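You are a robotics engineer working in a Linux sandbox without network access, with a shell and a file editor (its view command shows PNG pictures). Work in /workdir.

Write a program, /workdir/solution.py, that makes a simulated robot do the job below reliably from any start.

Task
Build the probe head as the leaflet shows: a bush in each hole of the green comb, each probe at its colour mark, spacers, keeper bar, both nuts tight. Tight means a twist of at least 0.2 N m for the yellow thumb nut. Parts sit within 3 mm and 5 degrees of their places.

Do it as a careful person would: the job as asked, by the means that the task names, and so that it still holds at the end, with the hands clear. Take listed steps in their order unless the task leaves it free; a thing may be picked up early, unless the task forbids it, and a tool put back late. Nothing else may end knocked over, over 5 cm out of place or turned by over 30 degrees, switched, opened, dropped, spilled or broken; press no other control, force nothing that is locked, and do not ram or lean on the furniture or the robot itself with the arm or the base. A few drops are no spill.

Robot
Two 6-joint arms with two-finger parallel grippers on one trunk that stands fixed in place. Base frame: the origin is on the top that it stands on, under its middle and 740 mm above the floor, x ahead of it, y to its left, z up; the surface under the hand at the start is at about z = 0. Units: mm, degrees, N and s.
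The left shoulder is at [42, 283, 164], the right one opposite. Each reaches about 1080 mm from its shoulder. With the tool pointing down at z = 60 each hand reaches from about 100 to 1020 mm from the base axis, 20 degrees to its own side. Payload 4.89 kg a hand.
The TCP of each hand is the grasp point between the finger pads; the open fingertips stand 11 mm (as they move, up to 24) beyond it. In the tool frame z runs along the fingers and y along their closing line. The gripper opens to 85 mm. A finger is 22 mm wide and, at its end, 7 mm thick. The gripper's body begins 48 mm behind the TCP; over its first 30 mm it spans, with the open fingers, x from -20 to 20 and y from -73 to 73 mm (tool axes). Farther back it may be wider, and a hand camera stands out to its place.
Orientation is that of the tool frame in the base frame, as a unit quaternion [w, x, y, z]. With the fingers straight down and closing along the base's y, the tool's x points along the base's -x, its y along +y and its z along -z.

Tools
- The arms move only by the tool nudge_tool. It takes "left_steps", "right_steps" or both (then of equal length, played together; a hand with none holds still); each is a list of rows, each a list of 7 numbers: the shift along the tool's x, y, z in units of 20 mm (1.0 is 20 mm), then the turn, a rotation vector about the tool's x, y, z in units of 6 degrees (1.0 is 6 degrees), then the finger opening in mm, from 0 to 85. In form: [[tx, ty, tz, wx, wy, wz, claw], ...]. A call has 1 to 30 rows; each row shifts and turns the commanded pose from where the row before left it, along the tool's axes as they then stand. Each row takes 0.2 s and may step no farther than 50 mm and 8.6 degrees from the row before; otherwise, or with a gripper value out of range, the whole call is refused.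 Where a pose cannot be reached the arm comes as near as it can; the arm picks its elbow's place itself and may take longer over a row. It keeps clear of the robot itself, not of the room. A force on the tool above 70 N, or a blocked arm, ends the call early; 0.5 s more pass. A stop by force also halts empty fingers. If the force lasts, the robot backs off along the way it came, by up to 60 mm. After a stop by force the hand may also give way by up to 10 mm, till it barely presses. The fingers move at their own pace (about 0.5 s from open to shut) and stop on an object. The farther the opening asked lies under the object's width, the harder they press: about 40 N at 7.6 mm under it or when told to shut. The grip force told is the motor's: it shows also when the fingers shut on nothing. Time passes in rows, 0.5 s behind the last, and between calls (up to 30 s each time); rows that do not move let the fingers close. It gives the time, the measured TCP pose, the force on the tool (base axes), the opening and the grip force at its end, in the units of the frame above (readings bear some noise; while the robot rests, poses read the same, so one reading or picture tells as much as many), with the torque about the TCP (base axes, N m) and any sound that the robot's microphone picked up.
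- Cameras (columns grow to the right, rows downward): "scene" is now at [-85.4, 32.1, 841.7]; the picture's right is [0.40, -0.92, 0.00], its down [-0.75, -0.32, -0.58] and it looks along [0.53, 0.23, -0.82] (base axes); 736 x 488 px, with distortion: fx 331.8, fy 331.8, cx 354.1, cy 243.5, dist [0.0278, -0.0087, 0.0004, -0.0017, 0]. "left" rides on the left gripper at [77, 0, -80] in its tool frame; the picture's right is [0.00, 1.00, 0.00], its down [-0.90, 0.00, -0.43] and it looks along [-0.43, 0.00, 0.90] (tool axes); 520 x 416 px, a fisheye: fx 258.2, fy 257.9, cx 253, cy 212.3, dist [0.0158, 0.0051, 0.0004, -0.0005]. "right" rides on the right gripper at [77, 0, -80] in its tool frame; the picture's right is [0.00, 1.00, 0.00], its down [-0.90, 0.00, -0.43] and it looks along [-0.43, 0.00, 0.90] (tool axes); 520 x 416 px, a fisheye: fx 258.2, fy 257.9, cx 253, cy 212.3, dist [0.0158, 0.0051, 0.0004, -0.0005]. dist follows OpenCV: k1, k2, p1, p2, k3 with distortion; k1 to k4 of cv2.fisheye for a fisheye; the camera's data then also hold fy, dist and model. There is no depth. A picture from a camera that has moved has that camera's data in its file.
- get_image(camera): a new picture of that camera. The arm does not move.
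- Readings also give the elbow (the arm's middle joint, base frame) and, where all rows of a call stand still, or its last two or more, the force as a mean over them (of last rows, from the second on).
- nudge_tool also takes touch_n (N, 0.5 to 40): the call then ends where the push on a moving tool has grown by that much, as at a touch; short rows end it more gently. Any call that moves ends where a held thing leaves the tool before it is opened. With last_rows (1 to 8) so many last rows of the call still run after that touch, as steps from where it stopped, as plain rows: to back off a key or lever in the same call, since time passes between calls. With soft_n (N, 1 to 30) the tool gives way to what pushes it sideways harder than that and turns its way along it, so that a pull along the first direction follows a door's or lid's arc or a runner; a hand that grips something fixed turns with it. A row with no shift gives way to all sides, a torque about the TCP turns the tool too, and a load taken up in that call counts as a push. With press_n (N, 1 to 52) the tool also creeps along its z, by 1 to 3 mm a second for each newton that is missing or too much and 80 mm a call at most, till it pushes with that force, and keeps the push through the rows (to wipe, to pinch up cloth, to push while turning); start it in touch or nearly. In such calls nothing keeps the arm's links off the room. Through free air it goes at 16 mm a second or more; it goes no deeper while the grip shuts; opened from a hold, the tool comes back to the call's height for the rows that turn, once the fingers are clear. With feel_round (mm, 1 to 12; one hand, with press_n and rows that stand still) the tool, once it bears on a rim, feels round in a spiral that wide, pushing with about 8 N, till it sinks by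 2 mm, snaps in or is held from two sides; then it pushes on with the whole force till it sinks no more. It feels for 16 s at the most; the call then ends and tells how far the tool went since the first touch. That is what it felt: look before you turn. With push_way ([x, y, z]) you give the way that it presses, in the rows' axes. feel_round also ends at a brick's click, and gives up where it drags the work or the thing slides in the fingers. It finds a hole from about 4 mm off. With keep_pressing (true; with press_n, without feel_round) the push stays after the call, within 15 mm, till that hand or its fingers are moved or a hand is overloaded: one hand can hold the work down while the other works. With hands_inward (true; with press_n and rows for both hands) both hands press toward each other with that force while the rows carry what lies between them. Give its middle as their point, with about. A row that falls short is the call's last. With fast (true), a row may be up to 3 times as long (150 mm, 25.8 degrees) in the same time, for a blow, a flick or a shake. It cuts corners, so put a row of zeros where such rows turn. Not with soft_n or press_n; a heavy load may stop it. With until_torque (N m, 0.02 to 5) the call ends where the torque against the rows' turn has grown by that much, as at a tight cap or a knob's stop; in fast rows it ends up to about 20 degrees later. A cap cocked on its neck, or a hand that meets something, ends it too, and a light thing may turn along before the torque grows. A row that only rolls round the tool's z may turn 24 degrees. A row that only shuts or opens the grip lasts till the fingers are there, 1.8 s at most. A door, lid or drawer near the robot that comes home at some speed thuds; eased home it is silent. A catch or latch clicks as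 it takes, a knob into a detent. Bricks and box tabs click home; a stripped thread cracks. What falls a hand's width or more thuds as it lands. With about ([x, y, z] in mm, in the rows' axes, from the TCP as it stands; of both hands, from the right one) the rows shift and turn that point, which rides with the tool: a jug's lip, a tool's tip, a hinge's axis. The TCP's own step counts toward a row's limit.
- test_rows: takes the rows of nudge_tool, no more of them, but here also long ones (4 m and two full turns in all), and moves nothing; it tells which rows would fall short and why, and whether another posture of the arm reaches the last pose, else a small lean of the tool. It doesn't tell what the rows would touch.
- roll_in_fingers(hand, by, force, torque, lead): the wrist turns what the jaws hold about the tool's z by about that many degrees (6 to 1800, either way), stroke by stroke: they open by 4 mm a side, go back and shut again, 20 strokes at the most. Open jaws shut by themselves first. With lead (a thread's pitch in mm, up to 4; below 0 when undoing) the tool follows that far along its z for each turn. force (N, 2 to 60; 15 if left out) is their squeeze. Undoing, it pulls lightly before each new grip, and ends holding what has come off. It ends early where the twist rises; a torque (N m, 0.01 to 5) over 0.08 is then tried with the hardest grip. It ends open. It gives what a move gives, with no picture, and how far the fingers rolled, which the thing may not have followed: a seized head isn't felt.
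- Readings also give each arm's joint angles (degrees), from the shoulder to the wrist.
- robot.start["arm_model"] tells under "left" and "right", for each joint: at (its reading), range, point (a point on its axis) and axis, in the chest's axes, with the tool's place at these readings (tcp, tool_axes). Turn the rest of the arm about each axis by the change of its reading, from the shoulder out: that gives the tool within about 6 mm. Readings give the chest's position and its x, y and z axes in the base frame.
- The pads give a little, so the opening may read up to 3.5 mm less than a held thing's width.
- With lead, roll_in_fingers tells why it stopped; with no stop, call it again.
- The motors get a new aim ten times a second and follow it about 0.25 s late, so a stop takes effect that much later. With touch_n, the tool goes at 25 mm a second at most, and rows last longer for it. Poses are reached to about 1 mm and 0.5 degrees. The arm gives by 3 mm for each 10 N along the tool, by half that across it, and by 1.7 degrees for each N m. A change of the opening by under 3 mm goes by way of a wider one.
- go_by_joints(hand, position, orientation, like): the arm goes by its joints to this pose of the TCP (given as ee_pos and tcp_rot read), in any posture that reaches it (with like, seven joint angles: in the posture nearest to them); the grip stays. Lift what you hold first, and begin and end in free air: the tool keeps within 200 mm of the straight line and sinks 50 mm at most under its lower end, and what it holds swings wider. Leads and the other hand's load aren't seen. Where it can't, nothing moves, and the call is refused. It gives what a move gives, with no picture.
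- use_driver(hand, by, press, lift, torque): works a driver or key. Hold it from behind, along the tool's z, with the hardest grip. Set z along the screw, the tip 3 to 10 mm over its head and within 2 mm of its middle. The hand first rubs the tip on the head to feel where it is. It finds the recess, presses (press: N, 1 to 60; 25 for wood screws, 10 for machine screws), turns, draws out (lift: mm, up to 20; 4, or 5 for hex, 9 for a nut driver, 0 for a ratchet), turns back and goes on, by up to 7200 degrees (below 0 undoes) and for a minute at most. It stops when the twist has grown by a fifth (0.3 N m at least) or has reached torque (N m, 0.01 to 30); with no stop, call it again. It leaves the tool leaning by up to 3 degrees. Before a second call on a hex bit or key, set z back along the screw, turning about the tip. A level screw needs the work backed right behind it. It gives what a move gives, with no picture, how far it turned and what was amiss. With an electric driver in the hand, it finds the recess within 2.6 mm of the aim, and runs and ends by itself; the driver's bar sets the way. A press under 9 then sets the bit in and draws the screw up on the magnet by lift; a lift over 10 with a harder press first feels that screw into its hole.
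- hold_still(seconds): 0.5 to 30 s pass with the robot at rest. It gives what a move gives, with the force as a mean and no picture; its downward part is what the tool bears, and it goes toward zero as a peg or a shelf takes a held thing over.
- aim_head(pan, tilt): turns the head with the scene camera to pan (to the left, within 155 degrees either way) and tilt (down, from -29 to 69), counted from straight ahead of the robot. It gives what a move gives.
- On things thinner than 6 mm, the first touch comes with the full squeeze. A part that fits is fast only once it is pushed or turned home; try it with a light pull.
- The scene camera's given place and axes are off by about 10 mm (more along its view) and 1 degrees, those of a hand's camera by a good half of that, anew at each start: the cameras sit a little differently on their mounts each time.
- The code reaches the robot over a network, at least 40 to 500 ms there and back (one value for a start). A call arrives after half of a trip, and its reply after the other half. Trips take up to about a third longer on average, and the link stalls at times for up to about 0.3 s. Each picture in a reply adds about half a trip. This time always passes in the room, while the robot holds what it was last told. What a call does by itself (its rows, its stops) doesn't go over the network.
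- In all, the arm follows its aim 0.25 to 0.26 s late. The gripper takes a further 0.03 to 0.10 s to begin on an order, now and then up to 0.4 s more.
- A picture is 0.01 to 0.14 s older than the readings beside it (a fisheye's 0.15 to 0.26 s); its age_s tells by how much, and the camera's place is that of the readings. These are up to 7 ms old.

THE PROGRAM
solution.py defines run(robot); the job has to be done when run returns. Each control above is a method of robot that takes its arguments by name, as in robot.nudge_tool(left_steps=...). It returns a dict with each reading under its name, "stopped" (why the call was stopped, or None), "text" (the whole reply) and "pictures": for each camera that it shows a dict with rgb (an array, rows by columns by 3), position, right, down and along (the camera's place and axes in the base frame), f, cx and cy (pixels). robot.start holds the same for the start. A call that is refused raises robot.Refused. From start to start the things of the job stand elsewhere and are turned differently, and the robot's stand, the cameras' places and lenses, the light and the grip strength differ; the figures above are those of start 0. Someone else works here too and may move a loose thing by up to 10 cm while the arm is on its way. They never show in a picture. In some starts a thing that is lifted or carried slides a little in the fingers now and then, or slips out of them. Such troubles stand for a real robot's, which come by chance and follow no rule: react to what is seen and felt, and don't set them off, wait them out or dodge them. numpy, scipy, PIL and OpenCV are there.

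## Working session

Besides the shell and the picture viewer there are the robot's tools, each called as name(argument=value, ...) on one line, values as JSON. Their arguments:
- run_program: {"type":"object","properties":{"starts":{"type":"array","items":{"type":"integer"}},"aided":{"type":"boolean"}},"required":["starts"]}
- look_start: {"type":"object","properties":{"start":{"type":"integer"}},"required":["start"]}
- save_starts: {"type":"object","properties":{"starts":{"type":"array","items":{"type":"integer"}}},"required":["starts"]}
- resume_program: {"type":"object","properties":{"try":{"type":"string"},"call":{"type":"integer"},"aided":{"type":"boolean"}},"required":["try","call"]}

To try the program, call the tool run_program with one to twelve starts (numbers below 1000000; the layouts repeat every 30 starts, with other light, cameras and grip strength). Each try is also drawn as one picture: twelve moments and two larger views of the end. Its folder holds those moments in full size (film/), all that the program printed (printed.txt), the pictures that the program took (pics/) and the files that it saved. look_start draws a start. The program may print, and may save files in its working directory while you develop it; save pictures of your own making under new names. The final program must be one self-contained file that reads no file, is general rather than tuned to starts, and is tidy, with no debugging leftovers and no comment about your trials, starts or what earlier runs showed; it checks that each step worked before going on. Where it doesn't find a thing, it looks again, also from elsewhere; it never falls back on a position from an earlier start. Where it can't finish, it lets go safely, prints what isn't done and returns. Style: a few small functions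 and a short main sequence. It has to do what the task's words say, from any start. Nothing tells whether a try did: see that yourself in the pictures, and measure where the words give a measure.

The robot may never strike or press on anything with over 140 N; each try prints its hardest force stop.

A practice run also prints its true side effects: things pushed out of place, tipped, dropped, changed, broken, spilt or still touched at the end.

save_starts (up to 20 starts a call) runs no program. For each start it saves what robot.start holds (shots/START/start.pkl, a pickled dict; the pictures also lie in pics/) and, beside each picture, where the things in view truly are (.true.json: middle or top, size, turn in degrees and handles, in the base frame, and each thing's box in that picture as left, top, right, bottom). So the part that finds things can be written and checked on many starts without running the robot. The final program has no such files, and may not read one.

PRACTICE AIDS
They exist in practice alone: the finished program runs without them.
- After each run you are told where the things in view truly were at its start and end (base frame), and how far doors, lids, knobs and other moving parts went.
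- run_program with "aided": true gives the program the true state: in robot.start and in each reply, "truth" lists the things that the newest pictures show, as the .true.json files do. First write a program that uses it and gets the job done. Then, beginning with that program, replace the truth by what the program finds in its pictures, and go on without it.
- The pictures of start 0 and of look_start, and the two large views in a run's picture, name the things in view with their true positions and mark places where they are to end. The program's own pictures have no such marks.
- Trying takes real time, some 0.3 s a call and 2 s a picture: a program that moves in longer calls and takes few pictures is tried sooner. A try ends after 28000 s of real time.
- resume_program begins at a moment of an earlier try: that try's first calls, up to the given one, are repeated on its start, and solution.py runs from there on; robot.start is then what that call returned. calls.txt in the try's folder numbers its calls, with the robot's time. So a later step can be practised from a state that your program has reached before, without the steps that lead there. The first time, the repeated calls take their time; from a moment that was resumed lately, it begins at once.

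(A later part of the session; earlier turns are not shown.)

```bash
cd /workdir; cat dev/p5_bench.py
```

```text
# ---------------------------------------------------------------- the bench, and ways to hold its parts

WITHIN_REACH = ((0, -480), (520, 480))
SIDES = {"left": ((-150, 330), (150, 790)), "right": ((-340, -230), (80, 190))}
WIDER_SIDES = {"left": ((-450, 180), (150, 880)), "right": ((-450, -300), (90, 400))}
WHOLE_BENCH = ((-450, -300), (150, 880))
FLOORS = (0, 8, 16, 26, 38, 55)
ROOM = 13


def inside(point, area):
    return (point[:2] > area[0]).all() and (point[:2] < area[1]).all()


def camera_over(arm, point, height, turn=0):
    """Tool poses that put the camera straight over the point."""
    heading = arm.heading(point) + turn
    tools = [tool_pose((*point[:2], height), heading + yaw, pitch) @ frame(-CAMERA[:3, 3])
             for yaw in (0, 40, -40, 80, -80) for pitch in (-7, -30)]
    return sorted(tools, key=lambda tool: arm.effort(tool) + abs(wrap(attitude(tool)[0] - heading)) / 3)


def pinch(pitch, depth, width=0, inward=11):
    """The point of the pads (tool frame) that is depth above the fingers' lowest corner and well inside them."""
    sin, cos = abs(np.sin(np.radians(pitch))), np.cos(np.radians(pitch))
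    inward = min(inward, depth / (2 * sin + 1e-9))
    return np.array([np.sign(pitch) * (11 - inward), 0, fingertip(width) - (depth - inward * sin) / cos])


class Grasp:
    """A way to hold a part: the fingers, turned so, close on a point of it, which lies at the pinch of the pads."""

    def __init__(self, part, point, width, turn, pinch, room=ROOM, cost=0):
        self.part, self.width, self.opening, self.cost = part, width, min(85, width + room), cost
        self.tool = tool_pose((part.pose @ (*point, 1))[:3], *turn) @ frame(-pinch)

    def follow(self, part):
        self.part, self.tool = part, part.pose @ inv(self.part.pose) @ self.tool

    def held(self, tool):
        """The part in the tool frame, once the fingers have closed on it at this pose."""
        pose = inv(tool) @ self.part.pose
        if abs(pose[1, 2]) < 0.85:
            pose = frame(pose[:3, 3] * (1, 0, 1), (0, bearing((pose[2, 2], pose[0, 2])), 0))
        return Thing(self.part.kind.shape, pose, self.part.kind)


def yaws_across(part):
    """The yaws at which the fingers close square to a round part's axis."""
    axis = part.pose[:3, 2]
    return [yaw for yaw in bearing(axis) + np.arange(0, 360, 15) if abs(axis[:2] @ along(yaw + 90)) < 0.1]


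def firm_grasps(part):
    """Grasps that keep the part true and its foot free."""
    kind, upward, pitches = part.kind, part.pose[2, 2], range(-60, 41, 10)
    if kind is BAR:
        return [Grasp(part, (x, 0, kind.grip), kind.width, (bearing(part.pose[:, 0]) + turn, pitch), pinch(pitch, 3.4),
                      cost=0.7 * abs(x)) for x in (0, -36, 36, -72, 72) for turn in (0, 180) for pitch in range(-30, 31, 10)
                if abs(part.pose[2, 1]) < 0.2]
    if upward < -0.7 and kind.shank:
        width, turned = (kind.width, 0) if kind is NUT else (kind.foot_width, 90)
        return [Grasp(part, (0, 0, 8), width, (yaw, pitch), pinch(pitch - turned, 6))
                for yaw in yaws_across(part) for pitch in (30, 40)]
    ends = [part] if kind.shank or upward > 0.7 else [part, part.at(part.pose @ frame((0, 0, kind.length), (0, 180, 0)))]
    depth = min(7, kind.grip - kind.shank - 2 if upward > 0.7 else kind.width / 2 - 3)
    return [Grasp(end, (0, 0, kind.grip), kind.width, (yaw, pitch), pinch(pitch, depth))
            for end in ends for yaw in yaws_across(part) for pitch in pitches]


def tight_grasps(part):
    """Grasps that only serve to get a part out of a tight spot: shallow, at the pads' edge, leaning, or from end to end."""
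    kind, axis = part.kind, part.pose[:3, 2]
    if kind is BAR:
        roll, yaws = abs(part.pose[2, 1]), bearing(part.pose[:, 0]) + np.array([0, 180])
        holds = [((x, 0, 6) - 9 * roll * part.pose[2, :3], kind.width, yaws, (0, -15, 15) if roll > 0.2 else [0])
                 for x in range(-108, 109, 36)]
    elif abs(axis[2]) < 0.4:
        holds = [((x, 0, kind.grip), kind.width, yaws_across(part), (0, -15, 15)) for x in (0, -4.5)]
        holds.append(((0, 0, kind.length / 2), kind.length, bearing(axis) + np.array([90, -90]), [0]))
    elif axis[2] < 0 and kind.shank > 9:
        holds = [((0, 0, 6), kind.foot_width, yaws_across(part), [0])]
    else:
        holds = [((0, 0, kind.grip), kind.width, yaws_across(part), [0])]
    return [Grasp(part, point, width, (yaw, pitch, lean), pinch(pitch, depth, width, inward),
                  ROOM if width > kind.width else 8, abs(point[0]) * (0.3 if kind is BAR else 12) - 12 * depth - 3 * inward)
            for point, width, yaws, leans in holds for yaw in yaws for pitch in (-45, -30, -15, -2, 2, 15, 30)
            for lean in leans for depth in (5.5, 4, 2.5) for inward in (11, 6, 2.5)]


class Bench:
    """What has been seen on the bench."""

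    def __init__(self):
        self.comb, self.racks, self.parts, self.tried_tools = None, {}, [], []

    @property
    def things(self):
        return [thing for thing in (self.comb, MAST, *self.racks.values(), *self.parts) if thing]

    def gap(self, points):
        """Distance of each point from the nearest thing."""
        return np.min([thing.gap(points) for thing in self.things], axis=0)

    def area(self, corners):
        """An area whose corners are given from the probe rack."""
        return self.racks[PROBE_RACK].pose[:2, 3] + corners

    def area_round(self, spot):
        corner, far_corner = self.area(WHOLE_BENCH)
        return np.clip(spot[:2], corner + (190, 170), far_corner - (190, 170)) + ((-190, -170), (190, 170))

    def elbow_room(self, arm, tool):
        """How far each of the arm's joints stays from the bench and from everything on it."""
        housings = arm.joints(tool)[0]
        return np.minimum(housings[:, 2] - 8, self.gap(housings))

    def is_clear(self, arm, tool, opening, enough=99):
        """Whether the arm reaches this pose and keeps off everything there; a plan has to leave more room than a move."""
        hand = apply(raised(tool, 2), hand_skin(round(opening)))
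        room, low, shoulder = 2 if arm.held else 3.4, hand[hand[:, 2] < 110], arm.shoulder(tool)
        if hand[:, 2].min() < room or arm.effort(tool) == np.inf or shoulder.gap(hand).min() < 5 * room - 10:
            return False
        if (self.elbow_room(arm, tool) < np.minimum(50 + 4 * room, enough)).any():
            return False
        if any(thing.gap(hand if thing.shape in (PROBE_RACK, MAST.shape) else low).min(initial=99) < room for thing in self.things):
            return False
        studs = self.comb and apply(self.comb.pose, np.array([(x, 0, 160) for x in STUDS]))
        return not self.comb or shoulder.gap(studs).min() > min(3 * room, arm.shoulder(arm.pose).gap(studs).min() - 2)

    def is_free(self, arm, start, stops, opening, held):
        """Whether the way through the stops is clear; from a tight spot the hand has to get out at once, the joints in time."""
        has_left, enough = False, self.elbow_room(arm, start) - 3
        for index, tool in enumerate(arm.path(stops)):
            load = apply(tool, held.skin(20)) if held else None
            if held and arm.shoulder(tool).gap(load).min() < (3 if arm.held else 10):
                return False
            is_clear = self.is_clear(arm, tool, opening, enough) and not (held and self.gap(load).min() < 5)
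            is_leaving = index < 4 and not has_left and tool[2, 3] > TRAVEL_HEIGHT - 30
            if not is_clear and not (is_leaving and (self.elbow_room(arm, tool) > enough.clip(None, 55)).all()):
                return False
            has_left = is_clear
        return has_left

    def route(self, arm, stops, opening=85, held=None):
        """Targets that take the arm to each stop in turn, to the last one with the held part; None if there is no way."""
        targets = [arm.pose]
        for stop in stops:
            legs = (arm.leg(targets[-1], stop, lift, radii) for lift in (TRAVEL_HEIGHT, 60, 35, 0)
                    for radii in ((0, 999), (0, 780), (0, 480), (440, 999), (440, 440), (0, 360), (520, 999)))
            leg = first(legs, lambda leg: self.is_free(arm, targets[-1], leg[:-1], opening, held if stop is stops[-1] else None))
            if leg is None or not arm.can_follow(targets + leg):
                return None
            targets += leg
        return targets[1:]

    def route_to_any(self, arm, tools):
        """The route to the first of the poses that the hand can get to as it is, or None."""
        opening = arm.opening or arm.width
        return first((self.route(arm, [tool], opening, arm.held) for tool in tools if self.is_clear(arm, tool, opening)), bool)

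    def placings(self, arm, held, goal, opening, seating):
        """Clear tool poses that bring the held part to the goal, turned any way round, best first."""
        def cost(turn):
            lie = (tools[turn] @ held.pose)[:2, 2] @ along(arm.heading(goal[:3, 3]))
            return arm.effort(tools[turn]) + 40 * seating * abs(along(turn)[1]) + 25 * lie

        goal = min(goal, goal @ flat(0, 0, 180), key=lambda pose: (pose @ inv(held.pose))[2, 2])
        pivot, tool = frame((goal @ (0, 0, held.kind.length / 2, 1))[:3]), goal @ inv(held.pose)
        tools = {turn: pivot @ flat(0, 0, turn) @ inv(pivot) @ tool for turn in range(0, 360, 180 if held.kind is BAR else 15)}
        low, high = (-71, 45) if not seating else (-3, 3) if held.kind is NUT else (-71, 25)
        slack = 12 if arm.held else 0
        if tool[2, 2] < 0 and abs(tool[2, 1]) < 0.4 and low - slack < attitude(tool)[1] < high + slack:
            short = goal[2, 3] + seating * held.kind.shank + 2 - apply(tool, hand_skin(round(opening)))[:, 2].min()
            for turn in sorted(tools, key=cost):
                if self.is_clear(arm, raised(tools[turn], np.clip(short, 0, 10 if seating else 5)), opening):
                    yield tools[turn]

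    def carrying_grasp(self, arm, grasps, goals, seating):
        """The easiest of the grasps by which the arm can take the part to one of the goals, and that goal; or None."""
        def cost(grasp):
            tries = sum(norm((grasp.tool - tool)[:3] / (1, 1, 1, 20)) < 0.5 for tool in self.tried_tools)
            return arm.effort(grasp.tool) + grasp.cost + 25 * tries

        tests = 0
        for grasp in sorted(grasps, key=cost):
            if tests > 30:
                return None
            if self.is_clear(arm, grasp.tool, grasp.opening):
                held = grasp.held(grasp.tool)
                ways = ((goal, tool) for goal in goals
                        for tool in itertools.islice(self.placings(arm, held, goal, grasp.opening, seating), 2))
                for goal, tool in itertools.islice(ways, 3):
                    tests += 1
                    if self.route(arm, [grasp.tool, tool], grasp.opening, held):
                        return grasp, goal

    def plan(self, arm, part, seat, may_move):
        """A grasp and where to take the part with it: to its seat, or else to an open place, more upright if that can be."""
        grasps, rests = firm_grasps(part), part.kind.rests
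        as_it_is = min(rests, key=lambda rest: abs(rest[2, 2] - part.pose[2, 2]))
        plan = self.carrying_grasp(arm, grasps, [seat], True) if part.is_upright or part.kind is not NUT else None
        if may_move:
            for rest in [rest for rest in rests if 0.5 < rest[2, 2] - as_it_is[2, 2] < 1.5] + [as_it_is]:
                plan = plan or self.carrying_grasp(arm, grasps, self.open_places(arm, part, rest), False)
            plan = plan or self.carrying_grasp(arm, tight_grasps(part), self.open_places(arm, part, as_it_is), False)
        return plan

    def open_places(self, arm, part, rest):
        """A few poses on the open bench for a part that is to rest in this way."""
        def is_open(pose):
            return self.gap(apply(pose, part.kind.shape.skin(15))).min() > 15

        spots = np.array([(x, y, 4) for x in range(110, 470, 20) for y in range(-400, 720, 20)], float)
        spots = spots[(np.abs(arm.reach(spots) - 460) < 180) & (norm(spots, axis=1) > 160)]
        cost = norm(spots - part.middle, axis=1) - 8 * self.gap(spots).clip(None, 75) + 4 * (400 - arm.reach(spots)).clip(0)
        yaws = range(0, 180, 15 if part.kind is BAR else 180)
        poses = (first((flat(x, y, yaw) @ rest for yaw in yaws), is_open) for x, y, _ in spots[np.argsort(cost)[:180:3]])
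        return list(itertools.islice((pose for pose in poses if pose is not None), 12))

    def suits(self, pose, left, right, slack=0):
        """Whether both arms can work on a comb at this pose."""
        line = apply(pose, np.array([(x, 0, 0) for x in STUDS + HOLES]))
        return min(left.reach(line[:2]).min() - 250, left.reach(line[2:]).min() - 275, line[:, 0].min() - 90,
                   right.reach(line).min() - 280, 870 - right.reach(line).max()) > -slack

    def comb_places(self, left, right):
        """Poses that suit both arms and that the comb can be carried to, nearest first."""
        skin, start = COMB.skin(15), self.comb.pose
        moves = np.array(list(itertools.product(range(-160, 161, 10), range(-160, 161, 10), range(-60, 61, 10))))

        def moved(move):
            return flat(*move[:2]) @ start @ flat(0, 0, move[2])

        def gap(pose, things):
            return min((thing.gap(apply(pose, skin)).min() for thing in things), default=99)

        for elbow_room in (35, 15):
            for move in moves[np.argsort(norm(moves[:, :2], axis=1) + 1.5 * np.abs(moves[:, 2]))]:
                if (self.suits(moved(move), left, right, -5) and gap(moved(move), self.racks.values()) > 12
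                        and gap(moved(move), self.parts) > elbow_room
                        and all(gap(raised(moved(move * share), 12), self.things[1:]) > 3 for share in (0.25, 0.5, 0.75))):
                    yield moved(move)
```

```bash
cd /workdir; head -c 29000 dev/p6_job.py
```

```text
# ---------------------------------------------------------------- the job

THREAD_LEAD, NUT_TORQUE = 1.25, 0.35


def is_home(part):
    """Whether a part on the comb is all the way down."""
    return (part.skin(20)[:, 2] - part.shape.skin(20)[:, 2]).max() < part.kind.seat + 3


class Job:
    """The steps of the work; one arm works at a time while the other is parked."""

    def __init__(self, robot):
        self.robot, self.bench = robot, Bench()
        self.left, self.right = Arm(robot, "left"), Arm(robot, "right")
        self.arm, self.origin, self.spot, self.sweeps = self.right, None, None, []
        self.built, self.tight, self.tried, self.has_surveyed = [], [], [], []

    def go(self, tools, over=TRAVEL_HEIGHT):
        """Moves over the first of the poses that the hand can get to and gives that pose; a mishap if there is none."""
        arm = self.arm
        for tool in itertools.islice(tools, 20):
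            if targets := self.bench.route(arm, [tool], arm.opening or arm.width, arm.held):
                arm.move(*targets[:-2], raised(tool, min(over, targets[-2][2, 3] - tool[2, 3])))
                return tool
        raise Mishap(f"the {arm.name} hand finds no clear way")

    def draw_back(self, by):
        """Lifts the hand off its work, as far as the arm reaches and its elbow has room."""
        arm = self.arm
        tools = [raised(arm.pose, lift) for lift in np.linspace(np.clip(TRAVEL_HEIGHT - arm.pose[2, 3], 0, by), 0, 9)]
        tool = max(tools, key=lambda tool: min(45, *self.bench.elbow_room(arm, tool)))
        arm.play(arm.rows(arm.path([arm.pose, tool], 12)) + arm.rest(2))

    def view_from(self, tools):
        """A picture from the first of the poses that can be reached, in a list; none if there is no such pose."""
        arm = self.arm
        if not arm.held and arm.opening < 85:
            self.draw_back(60)
            arm.opening = 85
        targets = self.bench.route_to_any(arm, tools)
        if not targets:
            return []
        arm.move(*targets)
        view = arm.look()
        return [view.mask(arm.held.at(view.tool @ arm.held.pose)) if arm.held else view]

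    def view_over(self, point, turn=0, heights=(190,)):
        """A picture with the fingers close over a point, in a list."""
        return self.view_from(tool_pose((*point[:2], z), self.arm.heading(point) + turn + more, pitch)
                              for z in heights for pitch in (0, -20) for more in (0, 30, -30))

    def parking_route(self, arm):
        places = ((560, 152), (430, 110), (400, 65)) if arm is self.left else ((360, 3), (350, 12), (400, 20))
        points = [arm.base + radius * along(angle) for radius, angle in places]
        return self.bench.route_to_any(arm, [tool_pose((*point, 310), arm.heading(point)) for point in points])

    def park(self, arm):
        if not arm.parked:
            targets = self.parking_route(arm)
            if not targets:
                raise Mishap(f"the {arm.name} arm cannot get out of the way")
            arm.move(*targets)
            arm.parked = True

    def use(self, arm):
        """Parks the other arm, and measures this one's camera against the comb if that is still to do."""
        self.park(self.left if arm is self.right else self.right)
        self.arm, views = arm, []
        for spread in (0, 20, -20) if arm.grey is None else ():
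            x, y = self.bench.comb.pose[:2, 3]
            for turn, pitch in ((-70, 0), (-25, 15), (0, -35), (30, -10), (70, 0)):
                yaw = arm.heading(np.array([x, y])) + turn + spread
                views += self.view_from(tool_pose((x, y, 165), yaw + more, pitch * share)
                                        for share in (1, 0.5, -1) for more in (0, 25, -25))
            comb = calibrate(arm, self.bench.comb, views)
            if comb:
                arm.grey = np.median(np.vstack([view.image[view.open == 1] for view in views]), axis=0)
                self.bench.comb, self.comb_views = comb, views
                return
            self.find_comb(views[-5:])
        if arm.grey is None:
            raise GiveUp(f"the {arm.name} camera cannot make out the comb")

    def find_comb(self, views):
        """Brings the comb's pose up to date from the views; tells whether they show it."""
        old = self.bench.comb
        comb = follow(old, views, LEVEL, square(5)) if old and views else None
        if views and not (comb and comb.score > 0.3):
            comb = find_flat(old.shape if old else COMB, views, WITHIN_REACH)
            if comb and old and comb.pose[:, 0] @ old.pose[:, 0] < 0:
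                comb = fit(comb.at(comb.pose @ flat(0, 0, 180)), views, LEVEL)
        self.bench.comb = comb or old
        return bool(comb)

    def overview(self):
        """First, rough sight of the comb and the probe rack, and the choice of the arm that starts."""
        bench = self.bench
        for x, y, yaw in ((330, 20, 100), (320, -140, 20), (300, 80, 60), (260, -20, 130), (250, -220, 40), (340, -60, -30)):
            views = self.view_from(tool_pose((x, y, z), yaw, 10) for z in (280, 240))
            if views and not bench.comb:
                self.find_comb(views)
            if views and not bench.racks and (rack := find_flat(PROBE_RACK, views, WITHIN_REACH)):
                bench.racks[PROBE_RACK] = rack
            if bench.comb and bench.racks:
                break
        else:
            raise GiveUp(f"the {'probe rack' if bench.comb else 'comb'} is nowhere to be seen")
        self.park(self.right)
        over_comb = tool_pose((*bench.comb.pose[:2, 3], 165), self.left.heading(bench.comb.pose[:3, 3]))
        self.use(self.left if bench.route(self.left, [over_comb]) or not self.parking_route(self.left) else self.right)

    def read_leaflet(self):
        """The parts and their places along the comb in the leaflet's order, each probe at the mark of its colour."""
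        comb = self.bench.comb
        for pose in (comb.pose, comb.pose @ flat(0, 0, 180)):
            red = [colour(apply(pose, border(x, MARK_Y, COMB_TOP, 4, 2.5)[:, :3]), self.comb_views)[0] > 0.25 for x in HOLES]
            if sum(red) == 3:
                self.bench.comb = fit(comb.at(pose), self.comb_views, LEVEL)
                wrong = [(BLACK_PROBE if is_red else RED_PROBE, x) for is_red, x in zip(red, HOLES)]
                return [(kind, x) for kind in PLACES for x in PLACES[kind] if (kind, x) not in wrong]
        raise GiveUp("the colour marks cannot be read")

    def survey(self, area, kinds, floors=FLOORS[:2], turn=0):
        """Looks an area over for parts of these kinds that rest at these heights."""
        bench, views = self.bench, []
        corner, size = np.array(area[0]), np.subtract(area[1], area[0])
        columns, rows = ((np.arange(count) + 0.5) / count for count in np.ceil(size / (200, 175)))
        for index, row in enumerate(rows[::self.arm.side]):
            for column in columns[::1 if index % 2 else -1]:
                views += self.view_from(camera_over(self.arm, corner + size * (column, row), 285, turn))
        if not views:
            return
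        self.find_comb(views)
        for shape in RACKED:
            if shape not in bench.racks or inside(bench.racks[shape].middle, area):
                rack = find_flat(shape, views, area)
                bench.racks.update({shape: rack} if rack else {})
        seated = [kind.seated(rack.pose @ flat(x, y, 0, shape.solids[0, 3] - kind.shank))
                  for shape, rack in bench.racks.items() for kind in RACKED[shape] for x, y in SOCKETS]
        bench.parts = [part for part in bench.parts if not (part.kind in kinds and inside(part.middle, area))]
        if BAR in kinds and (bar := find_bar(views, area)):
            bench.parts = [bar] + [part for part in bench.parts if part.kind is not BAR]
        fixtures = [thing for thing in bench.things if thing.kind in (None, BAR)]
        found = find_parts(Survey(views, *area), seated, kinds, fixtures, floors)
        bench.parts += [part for part in found if inside(part.middle, area) and stands_apart(part, bench.parts)]

    def make_room(self):
        """Carries the comb a little way if it stands too near an arm's base to be worked on."""
        bench, arm = self.bench, self.arm
        for _ in range(5):
            if bench.suits(bench.comb.pose, self.left, self.right, 8):
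                return
            self.survey(bench.comb.pose[:2, 3] + ((-170, -260), (230, 260)), (BUSH, SPACER, NUT, BAR))
            start = bench.comb.pose
            tools = sorted((tool_pose((*start[:2, 3], 64), bearing(start[:, 0]) + turn, pitch) for turn in (0, 180)
                            for pitch in (0, -15, -30)), key=arm.effort)
            ways = ((tool, goal @ inv(start) @ tool) for goal in bench.comb_places(self.left, self.right) for tool in tools)
            way = first(ways, lambda way: bench.is_clear(arm, way[0], 66) and bench.route(arm, way, 66), 60)
            if way:
                self.carry_comb(*way)

    def carry_comb(self, tool, goal):
        arm, comb = self.arm, self.bench.comb
        arm.opening = 66
        self.go([tool], 50)
        if not self.find_comb([arm.look()]) or norm((self.bench.comb.pose - comb.pose)[:3, 3]) > 5:
            return
        if arm.feel(tool, 5, 6):
            arm.grip(0)
            if 40 < arm.width < 47:
                arm.move(raised(tool, 16), pace=4)
                if arm.play(arm.rows(arm.path([arm.pose, raised(goal, arm.pose[2, 3] - tool[2, 3])], 10))):
                    arm.feel(raised(goal, 2), 3, 15)
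                while arm.load > 8 and arm.pose[2, 3] > tool[2, 3] - 6:
                    arm.move(raised(arm.pose, -3), pace=1)
                self.bench.comb = comb.at(flat(*arm.pose[:2, 3], bearing((arm.pose @ inv(tool) @ comb.pose)[:, 0])))
            arm.grip(66)
        self.draw_back(100)
        self.find_comb([arm.look()])

    def look_closely(self, part, views):
        """The part as the views show it now; a mishap if it is not there."""
        seen = fit_loose(part, views, square(10))
        if not is_real(seen, views):
            raise Mishap(f"the {part.kind.name} is not where it was seen")
        return seen

    def pick(self, grasp):
        arm, name = self.arm, grasp.part.kind.name
        self.bench.tried_tools.append(grasp.tool)
        arm.opening = grasp.opening
        self.go([grasp.tool], 40)
        views = [arm.look()]
        grasp.follow(self.look_closely(grasp.part, views))
        if norm((grasp.tool - arm.pose)[:2, 3]) > 1.5:
            arm.move(raised(grasp.tool, 30))
        if not arm.feel(grasp.tool, 5) and arm.pose[2, 3] > grasp.tool[2, 3] + 1.5:
            raise Mishap(f"the fingers met something beside the {name}")
        grasp.follow(self.look_closely(grasp.part, views + [arm.look()]))
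        if norm((grasp.tool - arm.pose)[:3, 3]) > 0.6:
            arm.feel(grasp.tool, 2)
        held, self.origin = grasp.held(arm.pose), grasp.part.pose
        arm.grip(0)
        if not 0.85 * grasp.width - 1 < arm.width < grasp.width + 2.5:
            arm.grip(grasp.opening)
            raise Mishap(f"the fingers did not close on the {name}")
        arm.held = held
        self.draw_back(held.kind.shank + 10)

    def look_at_held(self):
        """Brings the held part's pose up to date; gives the view."""
        arm, view = self.arm, self.arm.look()
        held = follow_held(arm.held.at(view.tool @ arm.held.pose), view)
        arm.held = held.at(inv(view.tool) @ held.pose, held.score)
        return view.mask(held)

    def put_down(self, goals):
        """Sets the held part down at the first of the goals that it can be brought to."""
        bench, arm, part = self.bench, self.arm, self.arm.held
        goal = self.go(tool for goal in goals
                       for tool in itertools.islice(bench.placings(arm, part, goal, arm.width + 8, False), 4)) @ part.pose
        self.look_at_held()
        if arm.feel(raised(goal @ inv(arm.held.pose), 4), 6):
            arm.feel(raised(arm.pose, -8), 1, 2)
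        arm.grip(arm.width + ROOM)
        self.draw_back(30)
        bench.parts.append(part.at(goal, 0.9))

    def put_away(self):
        """Frees the hand; a probe, which cannot stand, goes back to where it came from if it can."""
        part = self.arm.held.at(self.arm.pose @ self.arm.held.pose)
        places = [pose for rest in part.kind.rests for pose in self.bench.open_places(self.arm, part, rest)]
        self.put_down([self.origin] + places if part.kind.shape is PROBE else places + [self.origin])

    def arms_tried(self, part):
        return [arm for arm, place in self.tried if norm(part.middle - place) < 8]

    def best_bet(self, kind, arms):
        """The most promising part of a kind and the arm to take it, after the measure of that promise; or None."""
        def promise(part, arm):
            tries = len(self.arms_tried(part)) + self.arms_tried(part).count(arm)
            is_in_the_way = self.bench.comb.gap(part.middle[None])[0] < 15 and part.middle[2] > COMB_TOP
            return part.score - kind.least_score + 0.3 * is_in_the_way - 0.05 * tries - 0.04 * arms.index(arm)

        bets = [(promise(part, arm), part, arm) for part in self.bench.parts if part.kind is kind
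                for arm in arms if arm.reach(part.middle) < 950]
        return max(bets, key=lambda bet: bet[0], default=None)

    def start_with(self, arm):
        """Gets an arm ready; the first time, it looks over its own side of the bench."""
        self.use(arm)
        if arm not in self.has_surveyed:
            in_front = self.bench.area(SIDES[arm.name]).clip((0, -np.inf))
            self.survey(in_front, (BUSH, BAR) if arm is self.left else (SPACER, NUT))
            self.has_surveyed.append(arm)

    def find(self, kind):
        """Settles on a part and an arm; looks round the spot of a mishap first, and all over while no part is promising."""
        arms = (self.left, self.right) if kind in (BUSH, BAR) else (self.right, self.left)
        if self.spot is not None:
            area, self.spot = self.bench.area_round(self.spot), None
            self.survey(area, (kind,), FLOORS)
        if arms[0] not in self.has_surveyed:
            self.start_with(arms[0])
        while not ((bet := self.best_bet(kind, arms)) and bet[0] > -0.06) and self.sweeps:
            turn, index = self.sweeps.pop(0)
            self.start_with(arms[index])
            self.survey(self.bench.area(WIDER_SIDES[self.arm.name]), (kind,), FLOORS, turn)
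        if not bet:
            raise GiveUp(f"no {kind.name} is in sight")
        self.start_with(bet[2])
        return bet[1]

    def examine(self, part):
        """The part after a second look from near by, if its way of resting is in doubt."""
        if part.kind is NUT:
            views = self.view_over(part.middle, 0, part.middle[2] + (60, 90, 120))
            return self.look_closely(fit_any_way(part, views), views) if views else part
        views = [] if part.is_upright else self.view_from(camera_over(self.arm, part.middle, 200))
        return self.look_closely(part, views) if views else part

    def fetch(self, part, seat):
        """Takes a part up in a grip that will do for its seat; where there is none, puts it down better instead."""
        bench, arm = self.bench, self.arm
        bench.parts = [other for other in bench.parts if other is not part]
        self.tried.append((arm, part.middle))
        part = self.examine(part)
        may_move = self.arms_tried(part).count(arm) > 1 or not part.is_upright
        grasp, goal = bench.plan(arm, part, seat, may_move) or (None, None)
        if not grasp:
            bench.parts.append(part)
            raise Mishap(f"the {arm.name} hand cannot get at the {part.kind.name}")
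        self.pick(grasp)
        if goal is not seat:
            self.put_down([goal])

    def aim(self, seat, height):
        """Steers the held part's foot by sight to this height, over its seat (given in the comb's frame)."""
        arm = self.arm
        for _ in range(6):
            if not self.find_comb([self.look_at_held()]) and not self.find_comb(self.view_over(self.bench.comb.middle)):
                raise Mishap("the comb is not where it was seen")
            tool = raised(self.bench.comb.pose @ seat, height - seat[2, 3]) @ inv(arm.held.pose)
            error = apply(tool, arm.held.skin(20)) - apply(arm.pose, arm.held.skin(20))
            miss, drop = norm(error[:, :2], axis=1).max(), abs(error[:, 2].mean())
            if miss > 4:
                self.go([tool])
            elif (miss > 0.3 or drop > 3) and not arm.feel(tool, 4) and arm.foot > height + 3:
                self.draw_back(15)
                raise Mishap(f"something is in the way of the {arm.held.kind.name}")
            if miss < 1 and drop < 3:
                return

    def insert(self, x):
        """Brings the held part into or onto its seat and lets go of it."""
        bench, arm, kind = self.bench, self.arm, self.arm.held.kind
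        tool = self.go(bench.placings(arm, arm.held, bench.comb.pose @ flat(x, 0, 0, kind.seat), arm.width + ROOM, True))
        seat = flat(x, 0, bearing((inv(bench.comb.pose) @ tool @ arm.held.pose)[:, 0]), kind.seat)
        self.aim(seat, kind.mouth + 5)
        if kind is NUT and abs(arm.held.pose[0, 2]) > 0.12:
            raise Mishap("the nut has turned in the fingers")
        if not self.sink(kind):
            self.draw_back(kind.mouth + 10 - arm.foot)
            raise Mishap(f"the {kind.name} did not go in")
        if kind is NUT:
            self.screw_down(x, arm.foot - kind.seat)
        arm.grip(arm.width + ROOM if arm.held else arm.opening)

    def sink(self, kind):
        """Lowers the held part from over its seat, feeling round if it catches; tells whether it can be let go."""
        arm, deep_enough = self.arm, kind.mouth - 14
        if arm.lower(kind.mouth - 6, 1.5, 3):
            arm.lower(kind.seat + 0.3, 4, 5)
        if arm.foot > deep_enough:
            is_caught = arm.feel_round()
            if kind is NUT:
                return is_caught and kind.seat - 2 < arm.foot < kind.mouth + 1.5
            arm.lower(kind.seat + 0.3, 4, 5)
        return arm.foot < deep_enough

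    def screw_down(self, x, height):
        """Turns the nut between the fingers, which stands this high over its seat, until it is tight."""
        arm = self.arm
        arm.held, arm.opening, lowest = None, NUT.width + ROOM, arm.pose[2, 3] - height - 2
        for _ in range(4):
            turn = np.clip(360 * (arm.pose[2, 3] - lowest) / THREAD_LEAD, 90, 1800)
            reply = arm.read(self.robot.roll_in_fingers(hand=arm.name, by=turn, lead=THREAD_LEAD, torque=NUT_TORQUE))
            if reply["stopped"]:
                self.tight += [x] * ("rose to the torque" in reply["stopped"])
                return

    def screw_again(self, x, height):
        """Goes back to a nut on its stud that is not home and tight; one that has jammed is first turned back."""
        arm, nut = self.arm, self.bench.comb.pose @ flat(x, 0, 0, NUT.seat + height)
        tool = tool_pose(nut[:3, 3], arm.heading(nut[:3, 3])) @ frame((0, 0, -NUT.grip - pinch(0, 6)[2]))
        arm.opening = NUT.width + ROOM
        self.go([tool], 20)
        if not arm.feel(tool, 4):
            raise Mishap("the fingers met something beside the nut")
        if x in self.tight:
            self.tight.remove(x)
            arm.read(self.robot.roll_in_fingers(hand=arm.name, by=-540, lead=-THREAD_LEAD, force=40))
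        self.screw_down(x, height + arm.pose[2, 3] - tool[2, 3])

    def inspect(self, kind, x):
        """Draws the hand back and gives the part of this kind that shows at the place x; None if there is none."""
        arm, views, rises = self.arm, [], np.outer(np.arange(-2, kind.mouth - kind.seat + 2, 0.5), (0, 0, 1))
        self.draw_back(35)
        for turn in (None, 70, -70):
            seat = self.bench.comb.pose @ flat(x, 0, 0, kind.seat)
            if turn:
                views += self.view_over(seat[:3, 3], turn)
            elif norm((arm.pose - seat)[:2, 3]) < 80:
                views.append(arm.look())
            if views and self.find_comb(views):
                seat, tilts = self.bench.comb.pose @ flat(x, 0, 0, kind.seat), (0, -4, 4) if kind is BAR else (0,)
                part = follow(kind.seated(seat), views, (0.5, 0.5, 1, 0.3, 0.3, 0), rises, np.outer(tilts, (0, 1, 0)), seat)
                is_there = part.score > kind.least_score and has_its_colours(part, views)
                if is_there and (is_home(part) or turn == -70):
                    return part

    def add(self, kind, x):
        """Fits one part of this kind at the place x along the comb, looking afresh after each mishap."""
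        bench, misses, is_empty = self.bench, 0, True
        self.spot, self.sweeps = None, list(itertools.product((0, 50, -50), (0, 1)))
        for _ in range(20):
            try:
                if self.arm.held and misses > 1:
                    self.put_away()
                there = None if self.arm.held or is_empty else self.inspect(kind, x)
                if there and is_home(there) and (kind is not NUT or x in self.tight):
                    self.built.append((kind, x))
                    bench.comb.shape = bench.comb.shape.plus(kind.head, x, kind.seat)
                    return
                seat = bench.comb.pose @ flat(x, 0, 0, kind.seat)
                if there and kind is NUT:
                    self.screw_again(x, there.pose[2, 3] - kind.seat)
                elif not self.arm.held:
                    misses = 0
                    self.fetch(there or self.find(kind), seat)
                is_empty = not (there or self.arm.held)
                if self.arm.held:
                    self.spot = seat[:2, 3]
                    self.insert(x)
            except Mishap as mishap:
                print(f"Trying again: {mishap}.")
                self.spot, misses, is_empty = self.arm.pose[:2, 3], misses + 1, False
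        raise GiveUp(f"the {kind.name} could not be fitted")

    def leave(self):
        """Sets down what is still held and draws both hands clear."""
        arm = self.arm
        with contextlib.suppress(Mishap, self.robot.Refused):
            if arm.held:
                self.put_away()
        with contextlib.suppress(Mishap, self.robot.Refused):
            if arm.held:
                arm.lower(0, 4, 3)
                arm.grip(arm.width + ROOM)
        for arm in (self.arm, self.left, self.right):
            with contextlib.suppress(Mishap, self.robot.Refused):
                self.park(arm)


def run(robot):
    job, steps = Job(robot), []
    try:
        job.overview()
        steps = job.read_leaflet()
        job.make_room()
        for kind, x in steps:
            job.add(kind, x)
        print("The probe head is built.")
    except (GiveUp, Mishap, robot.Refused) as trouble:
        missing = ", ".join(kind.name for kind, _ in steps[len(job.built):]) or "all parts"
        print(f"Not done: {trouble}. Still to be fitted: {missing}.")
    job.leave()
```

```bash
cd /workdir; cat dev/off.py dev/tail.py dev/pr.sh dev/build.sh dev/ed.py dev/state.py dev/exp.py dev/only.py
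```

```text
import pickle,time,sys,glob
for f in sorted(glob.glob('/workdir/dev/p[0-9]_*.py')): exec(compile(open(f).read(),f,'exec'))
np.set_printoptions(precision=2,suppress=True,linewidth=200)
def load(run):
    log=pickle.load(open(f'/workdir/runs/{run}/log.pkl','rb'))
    class R: start=log[0][2]
    arms={n:Arm(R,n) for n in('left','right')}; views=[]
    for i,(name,kw,rep) in enumerate(log):
        if 'left_ee_pos' in rep:
            for a in arms.values(): a.read(rep)
        if name=='get_image':
            a=arms[kw['camera']]; p=dict(rep['pictures'][a.name]); p['rgb']=cv2.imdecode(p['rgb'],1)
            v=View(p,a); v.tag=kw['tag']; v.truth=rep.get('truth'); v.rgb=p['rgb']; v.n=i; v.width=a.width; views.append(v)
    return arms,views,log
def draw(v,things=(),sc=2,box=None,mask=False,dots=True):
    im=cv2.resize(v.rgb[...,::-1],None,fx=sc,fy=sc,interpolation=cv2.INTER_CUBIC)
    if mask: im[cv2.resize(v.open,None,fx=sc,fy=sc)<0.5,2]=160
    for t in things:
        for u in v.project(v.outline(t)[0]): cv2.circle(im,tuple(np.clip(np.round((u+.5)*sc-.5),-9999,9999).astype(int)),1 if sc>2.5 else 0,(255,0,255),-1)
    if box is not None:
        c=((v.project(np.array([box[0]],float))[0]+.5)*sc).astype(int); h=int(box[1]*sc); im=cv2.getRectSubPix(im,(2*h,2*h),(float(c[0]),float(c[1])))
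    return im[::-1,::-1].copy()
def mont(ims,cols,out='/tmp/a.png',labels=None):
    ims=list(ims)
    for im,l in zip(ims,labels or []): cv2.putText(im,str(l),(3,12),0,0.42,(0,255,255),1)
    while len(ims)%cols: ims.append(np.zeros_like(ims[0]))
    cv2.imwrite(out,np.vstack([np.hstack(ims[i:i+cols]) for i in range(0,len(ims),cols)]))
def loadc(s,run='007'):
    arms,views,log=load(f'{run}_start{s}'); M=pickle.load(open('/workdir/dev/mounts.pkl','rb'))
    for n in arms:
        if (s,n) in M: arms[n].mount,arms[n].level=M[s,n]
    for v in views: v.mask()
    for a in arms.values():
        vs=[v for v in views if v.tag=='calib' and v.arm is a]
        if vs: a.grey=np.median(np.vstack([v.image[v.open==1] for v in vs]),axis=0)
    return arms,views,log
def tcomb(truth):
    tr=[t for t in truth if 'comb' in t['name']]
    return Thing(COMB,flat(*tr[0]['centre'][:2],tr[0]['yaw'])) if tr else None

SH={"bush":BUSH,"red contact":RED_PROBE,"black contact":BLACK_PROBE,"spacer":SPACER,"nut":NUT}
def tparts(truth):
    out=[]
    for t in truth:
        k=[k for k in SH if k in t['name'] and 'comb' not in t['name'] and 'board' not in t['name']]
        if k: out.append((SH[k[0]],np.array(t['centre'],float),t['yaw'],t['tilt'],t['name']))
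    return out
def at(kind,mid,yaw=0,tilt=0):
    sh=kind.shape; return Thing(sh,flat(mid[0],mid[1],yaw,mid[2])@frame(turn=(0,tilt,0))@frame((0,0,-sh.solids[:,3].max()/2)),kind)
def ortho(vs,z,x0,x1,y0,y1,sc=1.0,grid=50,origin=(0,0)):
    X,Y=np.meshgrid(np.arange(x1,x0,-1/sc),np.arange(y1,y0,-1/sc),indexing='ij'); P=np.dstack([X+origin[0],Y+origin[1],X*0+z]); tot=0;W=1e-9
    for v in vs:
        uv=v.project(P).astype(np.float32); w=(cv2.remap(v.open,uv,None,1)*unit(v.pose[:3,3]-P)[...,2].clip(0)**4)[...,None]
        tot=tot+cv2.remap(v.rgb[...,::-1].copy(),uv,None,cv2.INTER_CUBIC)*w; W=W+w
    im=(tot/W).astype(np.uint8)
    for x in range(int(np.ceil(x0/grid))*grid,int(x1),grid):
        r=int((x1-x)*sc); im[r:r+1,::4]=(0,255,255); cv2.putText(im,str(x),(0,r),0,0.4,(0,255,255))
    for y in range(int(np.ceil(y0/grid))*grid,int(y1),grid):
        r=int((y1-y)*sc); im[::4,r:r+1]=(0,255,255); cv2.putText(im,str(y),(r,10),0,0.4,(0,255,255))
    return im
KINDS={k.name:k for k in PLACES}
class Run:
    def __init__(s,run):
        s.log=pickle.load(open(f'/workdir/runs/{run}/log.pkl','rb')); s.ev=pickle.load(open(f'/workdir/runs/{run}/events.pkl','rb'))
        class R: start=s.log[0][2]
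        s.R=R; s.pics=[i for i,l in enumerate(s.log) if l[0]=='get_image']
    def state(s,n,before=False):
        if before: return [e for e in s.ev if e[0]<n][-1][3]
        return next((e for e in s.ev if e[0]>=n),s.ev[-1])[3]
    def view(s,n):
        name,kw,rep=s.log[n]; a=Arm(s.R,kw['camera']); a.mount,a.level,a.grey=s.ev[-1][3]['arms'][a.name][:3]
        a.read(next(l[2] for l in s.log[n::-1] if 'left_ee_pos' in l[2]))
        p=dict(rep['pictures'][a.name]); p['rgb']=cv2.imdecode(p['rgb'],1); v=View(p,a); v.rgb=p['rgb']; v.n=n; v.tag=kw['tag']; v.truth=rep.get('truth'); v.width=a.width
        return v
    def comb(s,n):
        st=s.state(n); sh=COMB
        for k,x in s.state(n,True)['built']: sh=sh.plus(KINDS[k].head,x,KINDS[k].seat)
        return Thing(sh,st['comb'][1])
    def held(s,v,before=False):
        h=s.state(v.n,before)['arms'][v.arm.name][3]
        return h and Thing(KINDS[h[0]].shape,v.tool@h[1],KINDS[h[0]])
    def tagged(s,end,a=0,b=1e9): return [n for n in s.pics if s.log[n][1]['tag'].endswith(end) and a<=n<=b]
def shots(s):
    out={}
    for f in glob.glob(f'/workdir/shots/{s}/pics/*.true.json'):
        import json; d=json.load(open(f))
        for t in (d if isinstance(d,list) else d.get('things',d)): out[t['name'],tuple(t['centre'])]=t
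    return list(out.values())
class Mock:
    Refused=RuntimeError
    def __init__(s,start): s.start=start; s.tests=0
    def test_rows(s,**k): s.tests+=1; return {'text':'ok'}
def rebuild(r,n,before=True):
    st=r.state(n,before) if isinstance(n,int) else n; job=Job(Mock(r.R.start)); b=job.bench; sh=COMB
    for k,x in st['built']: sh=sh.plus(KINDS[k].head,x,KINDS[k].seat); job.built.append((KINDS[k],x))
    b.comb=Thing(sh,st['comb'][1]); b.racks={(PROBE_RACK if k=='probe' else BUSH_RACK):Thing(PROBE_RACK if k=='probe' else BUSH_RACK,v[1]) for k,v in st['racks'].items()}
    b.parts=[Thing(KINDS[k].shape,p,KINDS[k],sc) for k,p,sc in st['parts']]
    rep=next(l[2] for l in r.log[n::-1] if 'left_ee_pos' in l[2])
    for a in (job.left,job.right):
        a.mount,a.level,a.grey,h,a.opening,a.parked=st['arms'][a.name]; a.read(rep); a.held=h and Thing(KINDS[h[0]].shape,h[1],KINDS[h[0]])
    job.arm=getattr(job,st['arm']); job.has_surveyed=[job.left,job.right]; return job
def nearest_views(r,c,count,a=0,b=1e9):
    got=[]
    for n in [n for n in r.pics if a<=n<=b]:
        p=list(r.log[n][2]['pictures'].values())[0]; d=unit(c-p['position'])
        got.append((-(d@p['along'])+norm(c-p['position'])/1000,n))
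    return [n for _,n in sorted(got)[:count]]
def truth_near(r,c,a=0,b=10**9):
    out=[]
    for i,l in list(enumerate(r.log))[a:b]:
        for t in l[2].get('truth') or []:
            if norm(np.array(t['centre'])-c)<15:
                k=(t['name'],tuple(t['centre']),t['yaw'],t['tilt'])
                if not out or out[-1][1]!=k: out.append((i,k))
    return out
def P(p): return '%s%d(%d,%d,%d t%d)'%(p.kind.name[:2],100*p.score,*p.middle,np.degrees(np.arccos(np.clip(p.pose[2,2],-1,1))))
def T(t): return '%s yaw %.0f p %.0f l %.0f'%(t[:3,3].round(),wrap(attitude(t)[0]),*attitude(t)[1:])
def why(b,arm,tool,opening,held=None):
    hand,hs=apply(raised(tool,2),hand_skin(round(opening))),arm.joints(tool)[0]; out=[]
    nm=lambda t:t.kind.name if t.kind else 'comb' if t is b.comb else 'mast' if t is MAST else 'prack' if t.shape is PROBE_RACK else 'brack'
    if hand[:,2].min()<3.4: out.append('floor')
    for t in b.things:
        if t.gap(hand).min()<3.4: out.append(('hand',nm(t),hand[t.gap(hand).argmin()].round().tolist()))
        if t.gap(hs).min()<64: out.append(('housing',nm(t),int(t.gap(hs).argmin())))
        if held and t.gap(apply(tool,held.skin(20))).min()<5: out.append(('held',nm(t)))
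    sh=arm.shoulder(tool); studs=apply(b.comb.pose,np.array([(x,0,160) for x in STUDS]))
    if sh.gap(studs).min()<10: out.append('shoulder-comb')
    if held and sh.gap(apply(tool,held.skin(20))).min()<10: out.append('shoulder-held')
    if arm.effort(tool)==np.inf: out.append('effort')
    if sh.gap(hand).min()<2.2: out.append('shoulder-hand')
    return out


# ================================================================ development wrapper
import pickle as _pickle, time as _time, traceback as _tb
np.set_printoptions(precision=1, suppress=True, linewidth=200)
_LOG = []; TAG = []; SPY = [None]; STEPS = []; _EV = []
class _Spy:
    def __init__(s, robot):
        s._r = robot; s.start = robot.start; s.Refused = robot.Refused; s.n = 0; s.t = 0
        _LOG.append(('start', {}, s.strip(robot.start)))
    def strip(s, rep):
        out = dict(rep)
        if out.get('pictures'):
            out['pictures'] = {k: {**v, 'rgb': cv2.imencode('.png', v['rgb'])[1]} for k, v in out['pictures'].items()}
        return out
    def __getattr__(s, name):
        def call(**kw):
            rep = getattr(s._r, name)(**kw); s.n += 1; s.t = rep.get('time', s.t)
            _LOG.append((name, dict(kw, tag='/'.join(TAG)), s.strip(rep)))
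            known = ('time', 'left_', 'right_', 'chest', 'head pan', 'left joints', 'right joints', 'hardest press', 'stops so')
            more = ' | '.join(l for l in rep['text'].split('\n') if not l.startswith(known))
            a = kw.get('hand') or ('left' if 'left_steps' in kw else 'right')
            if name == 'test_rows' and 'fall short' in more and TAG[-1:] != ['survey']: print('   #%d test %s: %s' % (s.n, TAG[-1:], more[:150]))
            if name not in ('get_image', 'test_rows') and (more or norm(rep[a + '_force']) > 5):
                more = more.replace("the force on the tool changed by as much as was asked; the commanded pose now lies on the row's line, as far along as the tool got", 'TOUCH')
                print('   #%d %.0fs' % (s.n, s.t), TAG[-1:], name[:5], 'z %.1f' % rep[a + '_ee_pos'][2], np.array(rep[a + '_force']), more[:400])
            return rep
        return call
def dbg(*a): print('#%d %.0fs' % (SPY[0].n, SPY[0].t), *a)
def _p(t):
    if t is None: return 'None'
    return '%s%s t%.0f s%.2f' % (t.kind.name + ' ' if t.kind else '', t.pose[:3, 3], np.degrees(np.arccos(np.clip(t.pose[2, 2], -1, 1))), t.score)
def _t(T): return '%s yaw %.0f p %.1f l %.1f' % (T[:3, 3], wrap(attitude(T)[0]), *attitude(T)[1:])
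def _h(h): return 'held %s r %s s%.2f' % (h.pose[:3, 3], Rotation.from_matrix(inv(frame(turn=(0, 180, 0)))[:3, :3] @ h.pose[:3, :3]).as_rotvec(degrees=True), h.score)
def _state(job):
    b = job.bench; d = lambda t: t and (t.kind.name if t.kind else None, t.pose.copy(), t.score)
    return dict(comb=d(b.comb), parts=[d(p) for p in b.parts], racks={'probe' if k is PROBE_RACK else 'bush': d(v) for k, v in b.racks.items()},
                built=[(k.name, x) for k, x in job.built], tight=list(job.tight), surveyed=[a.name for a in job.has_surveyed], steps=[(k.name, x) for k, x in STEPS], arm=job.arm.name,
                arms={a.name: (a.mount, a.level, a.grey, d(a.held), a.opening, a.parked) for a in (job.left, job.right)})
def _trace(name, before=None, after=None):
    f = getattr(Job, name)
    def g(self, *a, **k):
        TAG.append(name); t = _time.process_time(); _EV.append((SPY[0].n, name, 'in', _state(self)))
        try:
            if before: dbg(name, before(self, *a, **k))
            r = f(self, *a, **k)
            if after: dbg(name, after(self, r, *a, **k), '(%.0f cpu)' % (_time.process_time() - t) if _time.process_time() - t > 5 else '')
            return r
        finally: TAG.pop(); _EV.append((SPY[0].n, name, 'out', _state(self)))
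    setattr(Job, name, g)
_trace('overview', None, lambda s, r: (s.arm.name, _p(s.bench.comb), round(bearing(s.bench.comb.pose[:, 0])), _p(s.bench.racks.get(PROBE_RACK))))
_trace('use'); _trace('park')
_trace('survey', None, lambda s, r, *a: ' '.join('%s%s%d(%d,%d)' % (p.kind.name[:2], '' if p.is_upright else 'T%d_' % np.degrees(np.arccos(p.pose[2, 2])), 100 * p.score, *p.middle[:2]) for p in s.bench.parts if p.kind in a[1] or not a[2:] and p.kind in (RED_PROBE, BLACK_PROBE) and SPACER in a[1]))
_trace('carry_comb', lambda s, a, b: (_t(a), _t(b)), lambda s, r, *a: (_p(s.bench.comb), round(bearing(s.bench.comb.pose[:, 0]))))
_trace('add', lambda s, k, x: '=========== %s %d' % (k.name, x))
_trace('look_closely', None, lambda s, r, p, v: 'd %s s%.2f' % ((r.pose - p.pose)[:3, 3], r.score))
_trace('pick', lambda s, g: (s.arm.name, _p(g.part), _t(g.tool)), lambda s, r, g: (_h(s.arm.held), s.arm.width))
_trace('look_at_held', None, lambda s, r: _h(s.arm.held))
_trace('aim', None, lambda s, r, *a: (_t(s.arm.pose), _p(s.bench.comb)))
_trace('put_down', lambda s, g: (len(g), g[0][:3, 3], round(g[0][2, 2], 1))); _trace('insert'); _trace('screw_down', None, lambda s, r, *a: (_t(s.arm.pose), s.tight)); _trace('screw_again', lambda s, *a: a); _trace('fetch'); _trace('examine', None, lambda s, r, p: (_p(p), _p(r)) if r is not p else '')
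_trace('inspect', None, lambda s, r, *a: _p(r))
_rl = Job.read_leaflet
def _steps(s):
    steps = _rl(s); STEPS[:] = ONLY(s, steps) if 'ONLY' in globals() else steps
    return list(STEPS)
Job.read_leaflet = _steps
def _restore(robot):
    """Dev only: the job as it stood in an earlier try."""
    import base64, zlib
    model, st = _pickle.loads(zlib.decompress(base64.b64decode(STATE))); robot.start = dict(robot.start, arm_model=model); _LOG[0][2]['arm_model'] = model
    K = {k.name: k for k in PLACES}; job = Job(robot); b = job.bench; sh = COMB
    for k, x in st['built']: sh = sh.plus(K[k].head, x, K[k].seat); job.built.append((K[k], x))
    R = {'probe': PROBE_RACK, 'bush': BUSH_RACK}
    b.comb = Thing(sh, st['comb'][1]); b.racks = {R[k]: Thing(R[k], v[1]) for k, v in st['racks'].items()}
    b.parts = [Thing(K[k].shape, p, K[k], sc) for k, p, sc in st['parts']]
    for a in (job.left, job.right):
        a.mount, a.level, a.grey, h, a.opening, a.parked = st['arms'][a.name]; a.read(robot.start); a.held = h and Thing(K[h[0]].shape, h[1], K[h[0]])
    job.arm = getattr(job, st['arm']); job.has_surveyed = [getattr(job, n) for n in st.get('surveyed', ('left', 'right'))]
    job.tight = st.get('tight', []); STEPS[:] = [(K[k], x) for k, x in st.get('steps', ()) if (k, x) not in st['built']]
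    return job
_run = run
def run(robot):
    SPY[0] = _Spy(robot); t = _time.process_time()
    try: RESUME(_restore(SPY[0])) if 'STATE' in globals() else _run(SPY[0])
    except Exception: print(_tb.format_exc())
    finally:
        _pickle.dump(_LOG, open('log.pkl', 'wb')); _pickle.dump(_EV, open('events.pkl', 'wb'))
        dbg('cpu %.0f' % (_time.process_time() - t)); print('.' * 1900)
#!/bin/bash
# pr.sh run pattern
grep -v '^ *$' $1/printed.txt | grep -v '^\.\.\.\.' | sed -e 's/  */ /g' -e 's/np.float64//g' -e 's/ hand would fall short: row[ ,0-9]*//' | cut -c1-${2:-170}
#!/bin/bash
cd /workdir/dev; cat p[0-9]_*.py $@ > ../solution.py; python -m pyflakes ../solution.py 2>/dev/null; python -c "exec(open('../solution.py').read())"; wc -l ../solution.py
def rep(f,a,b,n=1):
    f='/workdir/dev/'+f; s=open(f).read(); assert s.count(a)>=1,(f,a); assert n!=1 or s.count(a)==1,(f,a,s.count(a)); open(f,'w').write(s.replace(a,b))
def between(f,a,b,new):
    f='/workdir/dev/'+f; s=open(f).read(); i=s.index(a); j=s.index(b,i) if b else len(s); open(f,'w').write(s[:i]+new+s[j:])
import pickle,sys,base64,zlib
run,n=sys.argv[1],int(sys.argv[2])
log=pickle.load(open(f'/workdir/runs/{run}/log.pkl','rb')); ev=pickle.load(open(f'/workdir/runs/{run}/events.pkl','rb'))
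e=[e for e in ev if e[0]<=n][-1]; print(e[:3],log[n][0],log[n][1].get('tag'))
open('/workdir/dev/st.py','w').write('STATE = %r\n'%base64.b64encode(zlib.compress(pickle.dumps((log[0][2]['arm_model'],e[3])))))
def RESUME(job):
    arm = job.arm; r = job.robot
    def tighten(self):
        arm.held = None
        for i in range(4):
            rep = arm.read(r.roll_in_fingers(hand=arm.name, by=(360, 1080, 1800, 1800)[i], lead=1.25, torque=0.35))
            dbg(_t(arm.pose), rep['right_joint angles'], rep['right_grip_width'], rep['right_ft_torque'], rep['stopped'], sorted(set(rep) - set(r.start))); arm.look()
            if i and rep['stopped']: break
        arm.grip(NUT.width + ROOM)
    Job.tighten = tighten
    job.insert(-128); job.check(NUT, -128)
def ONLY(job, steps):
    return [s for s in steps if s[0] in (SPACER, BAR, NUT)]
```

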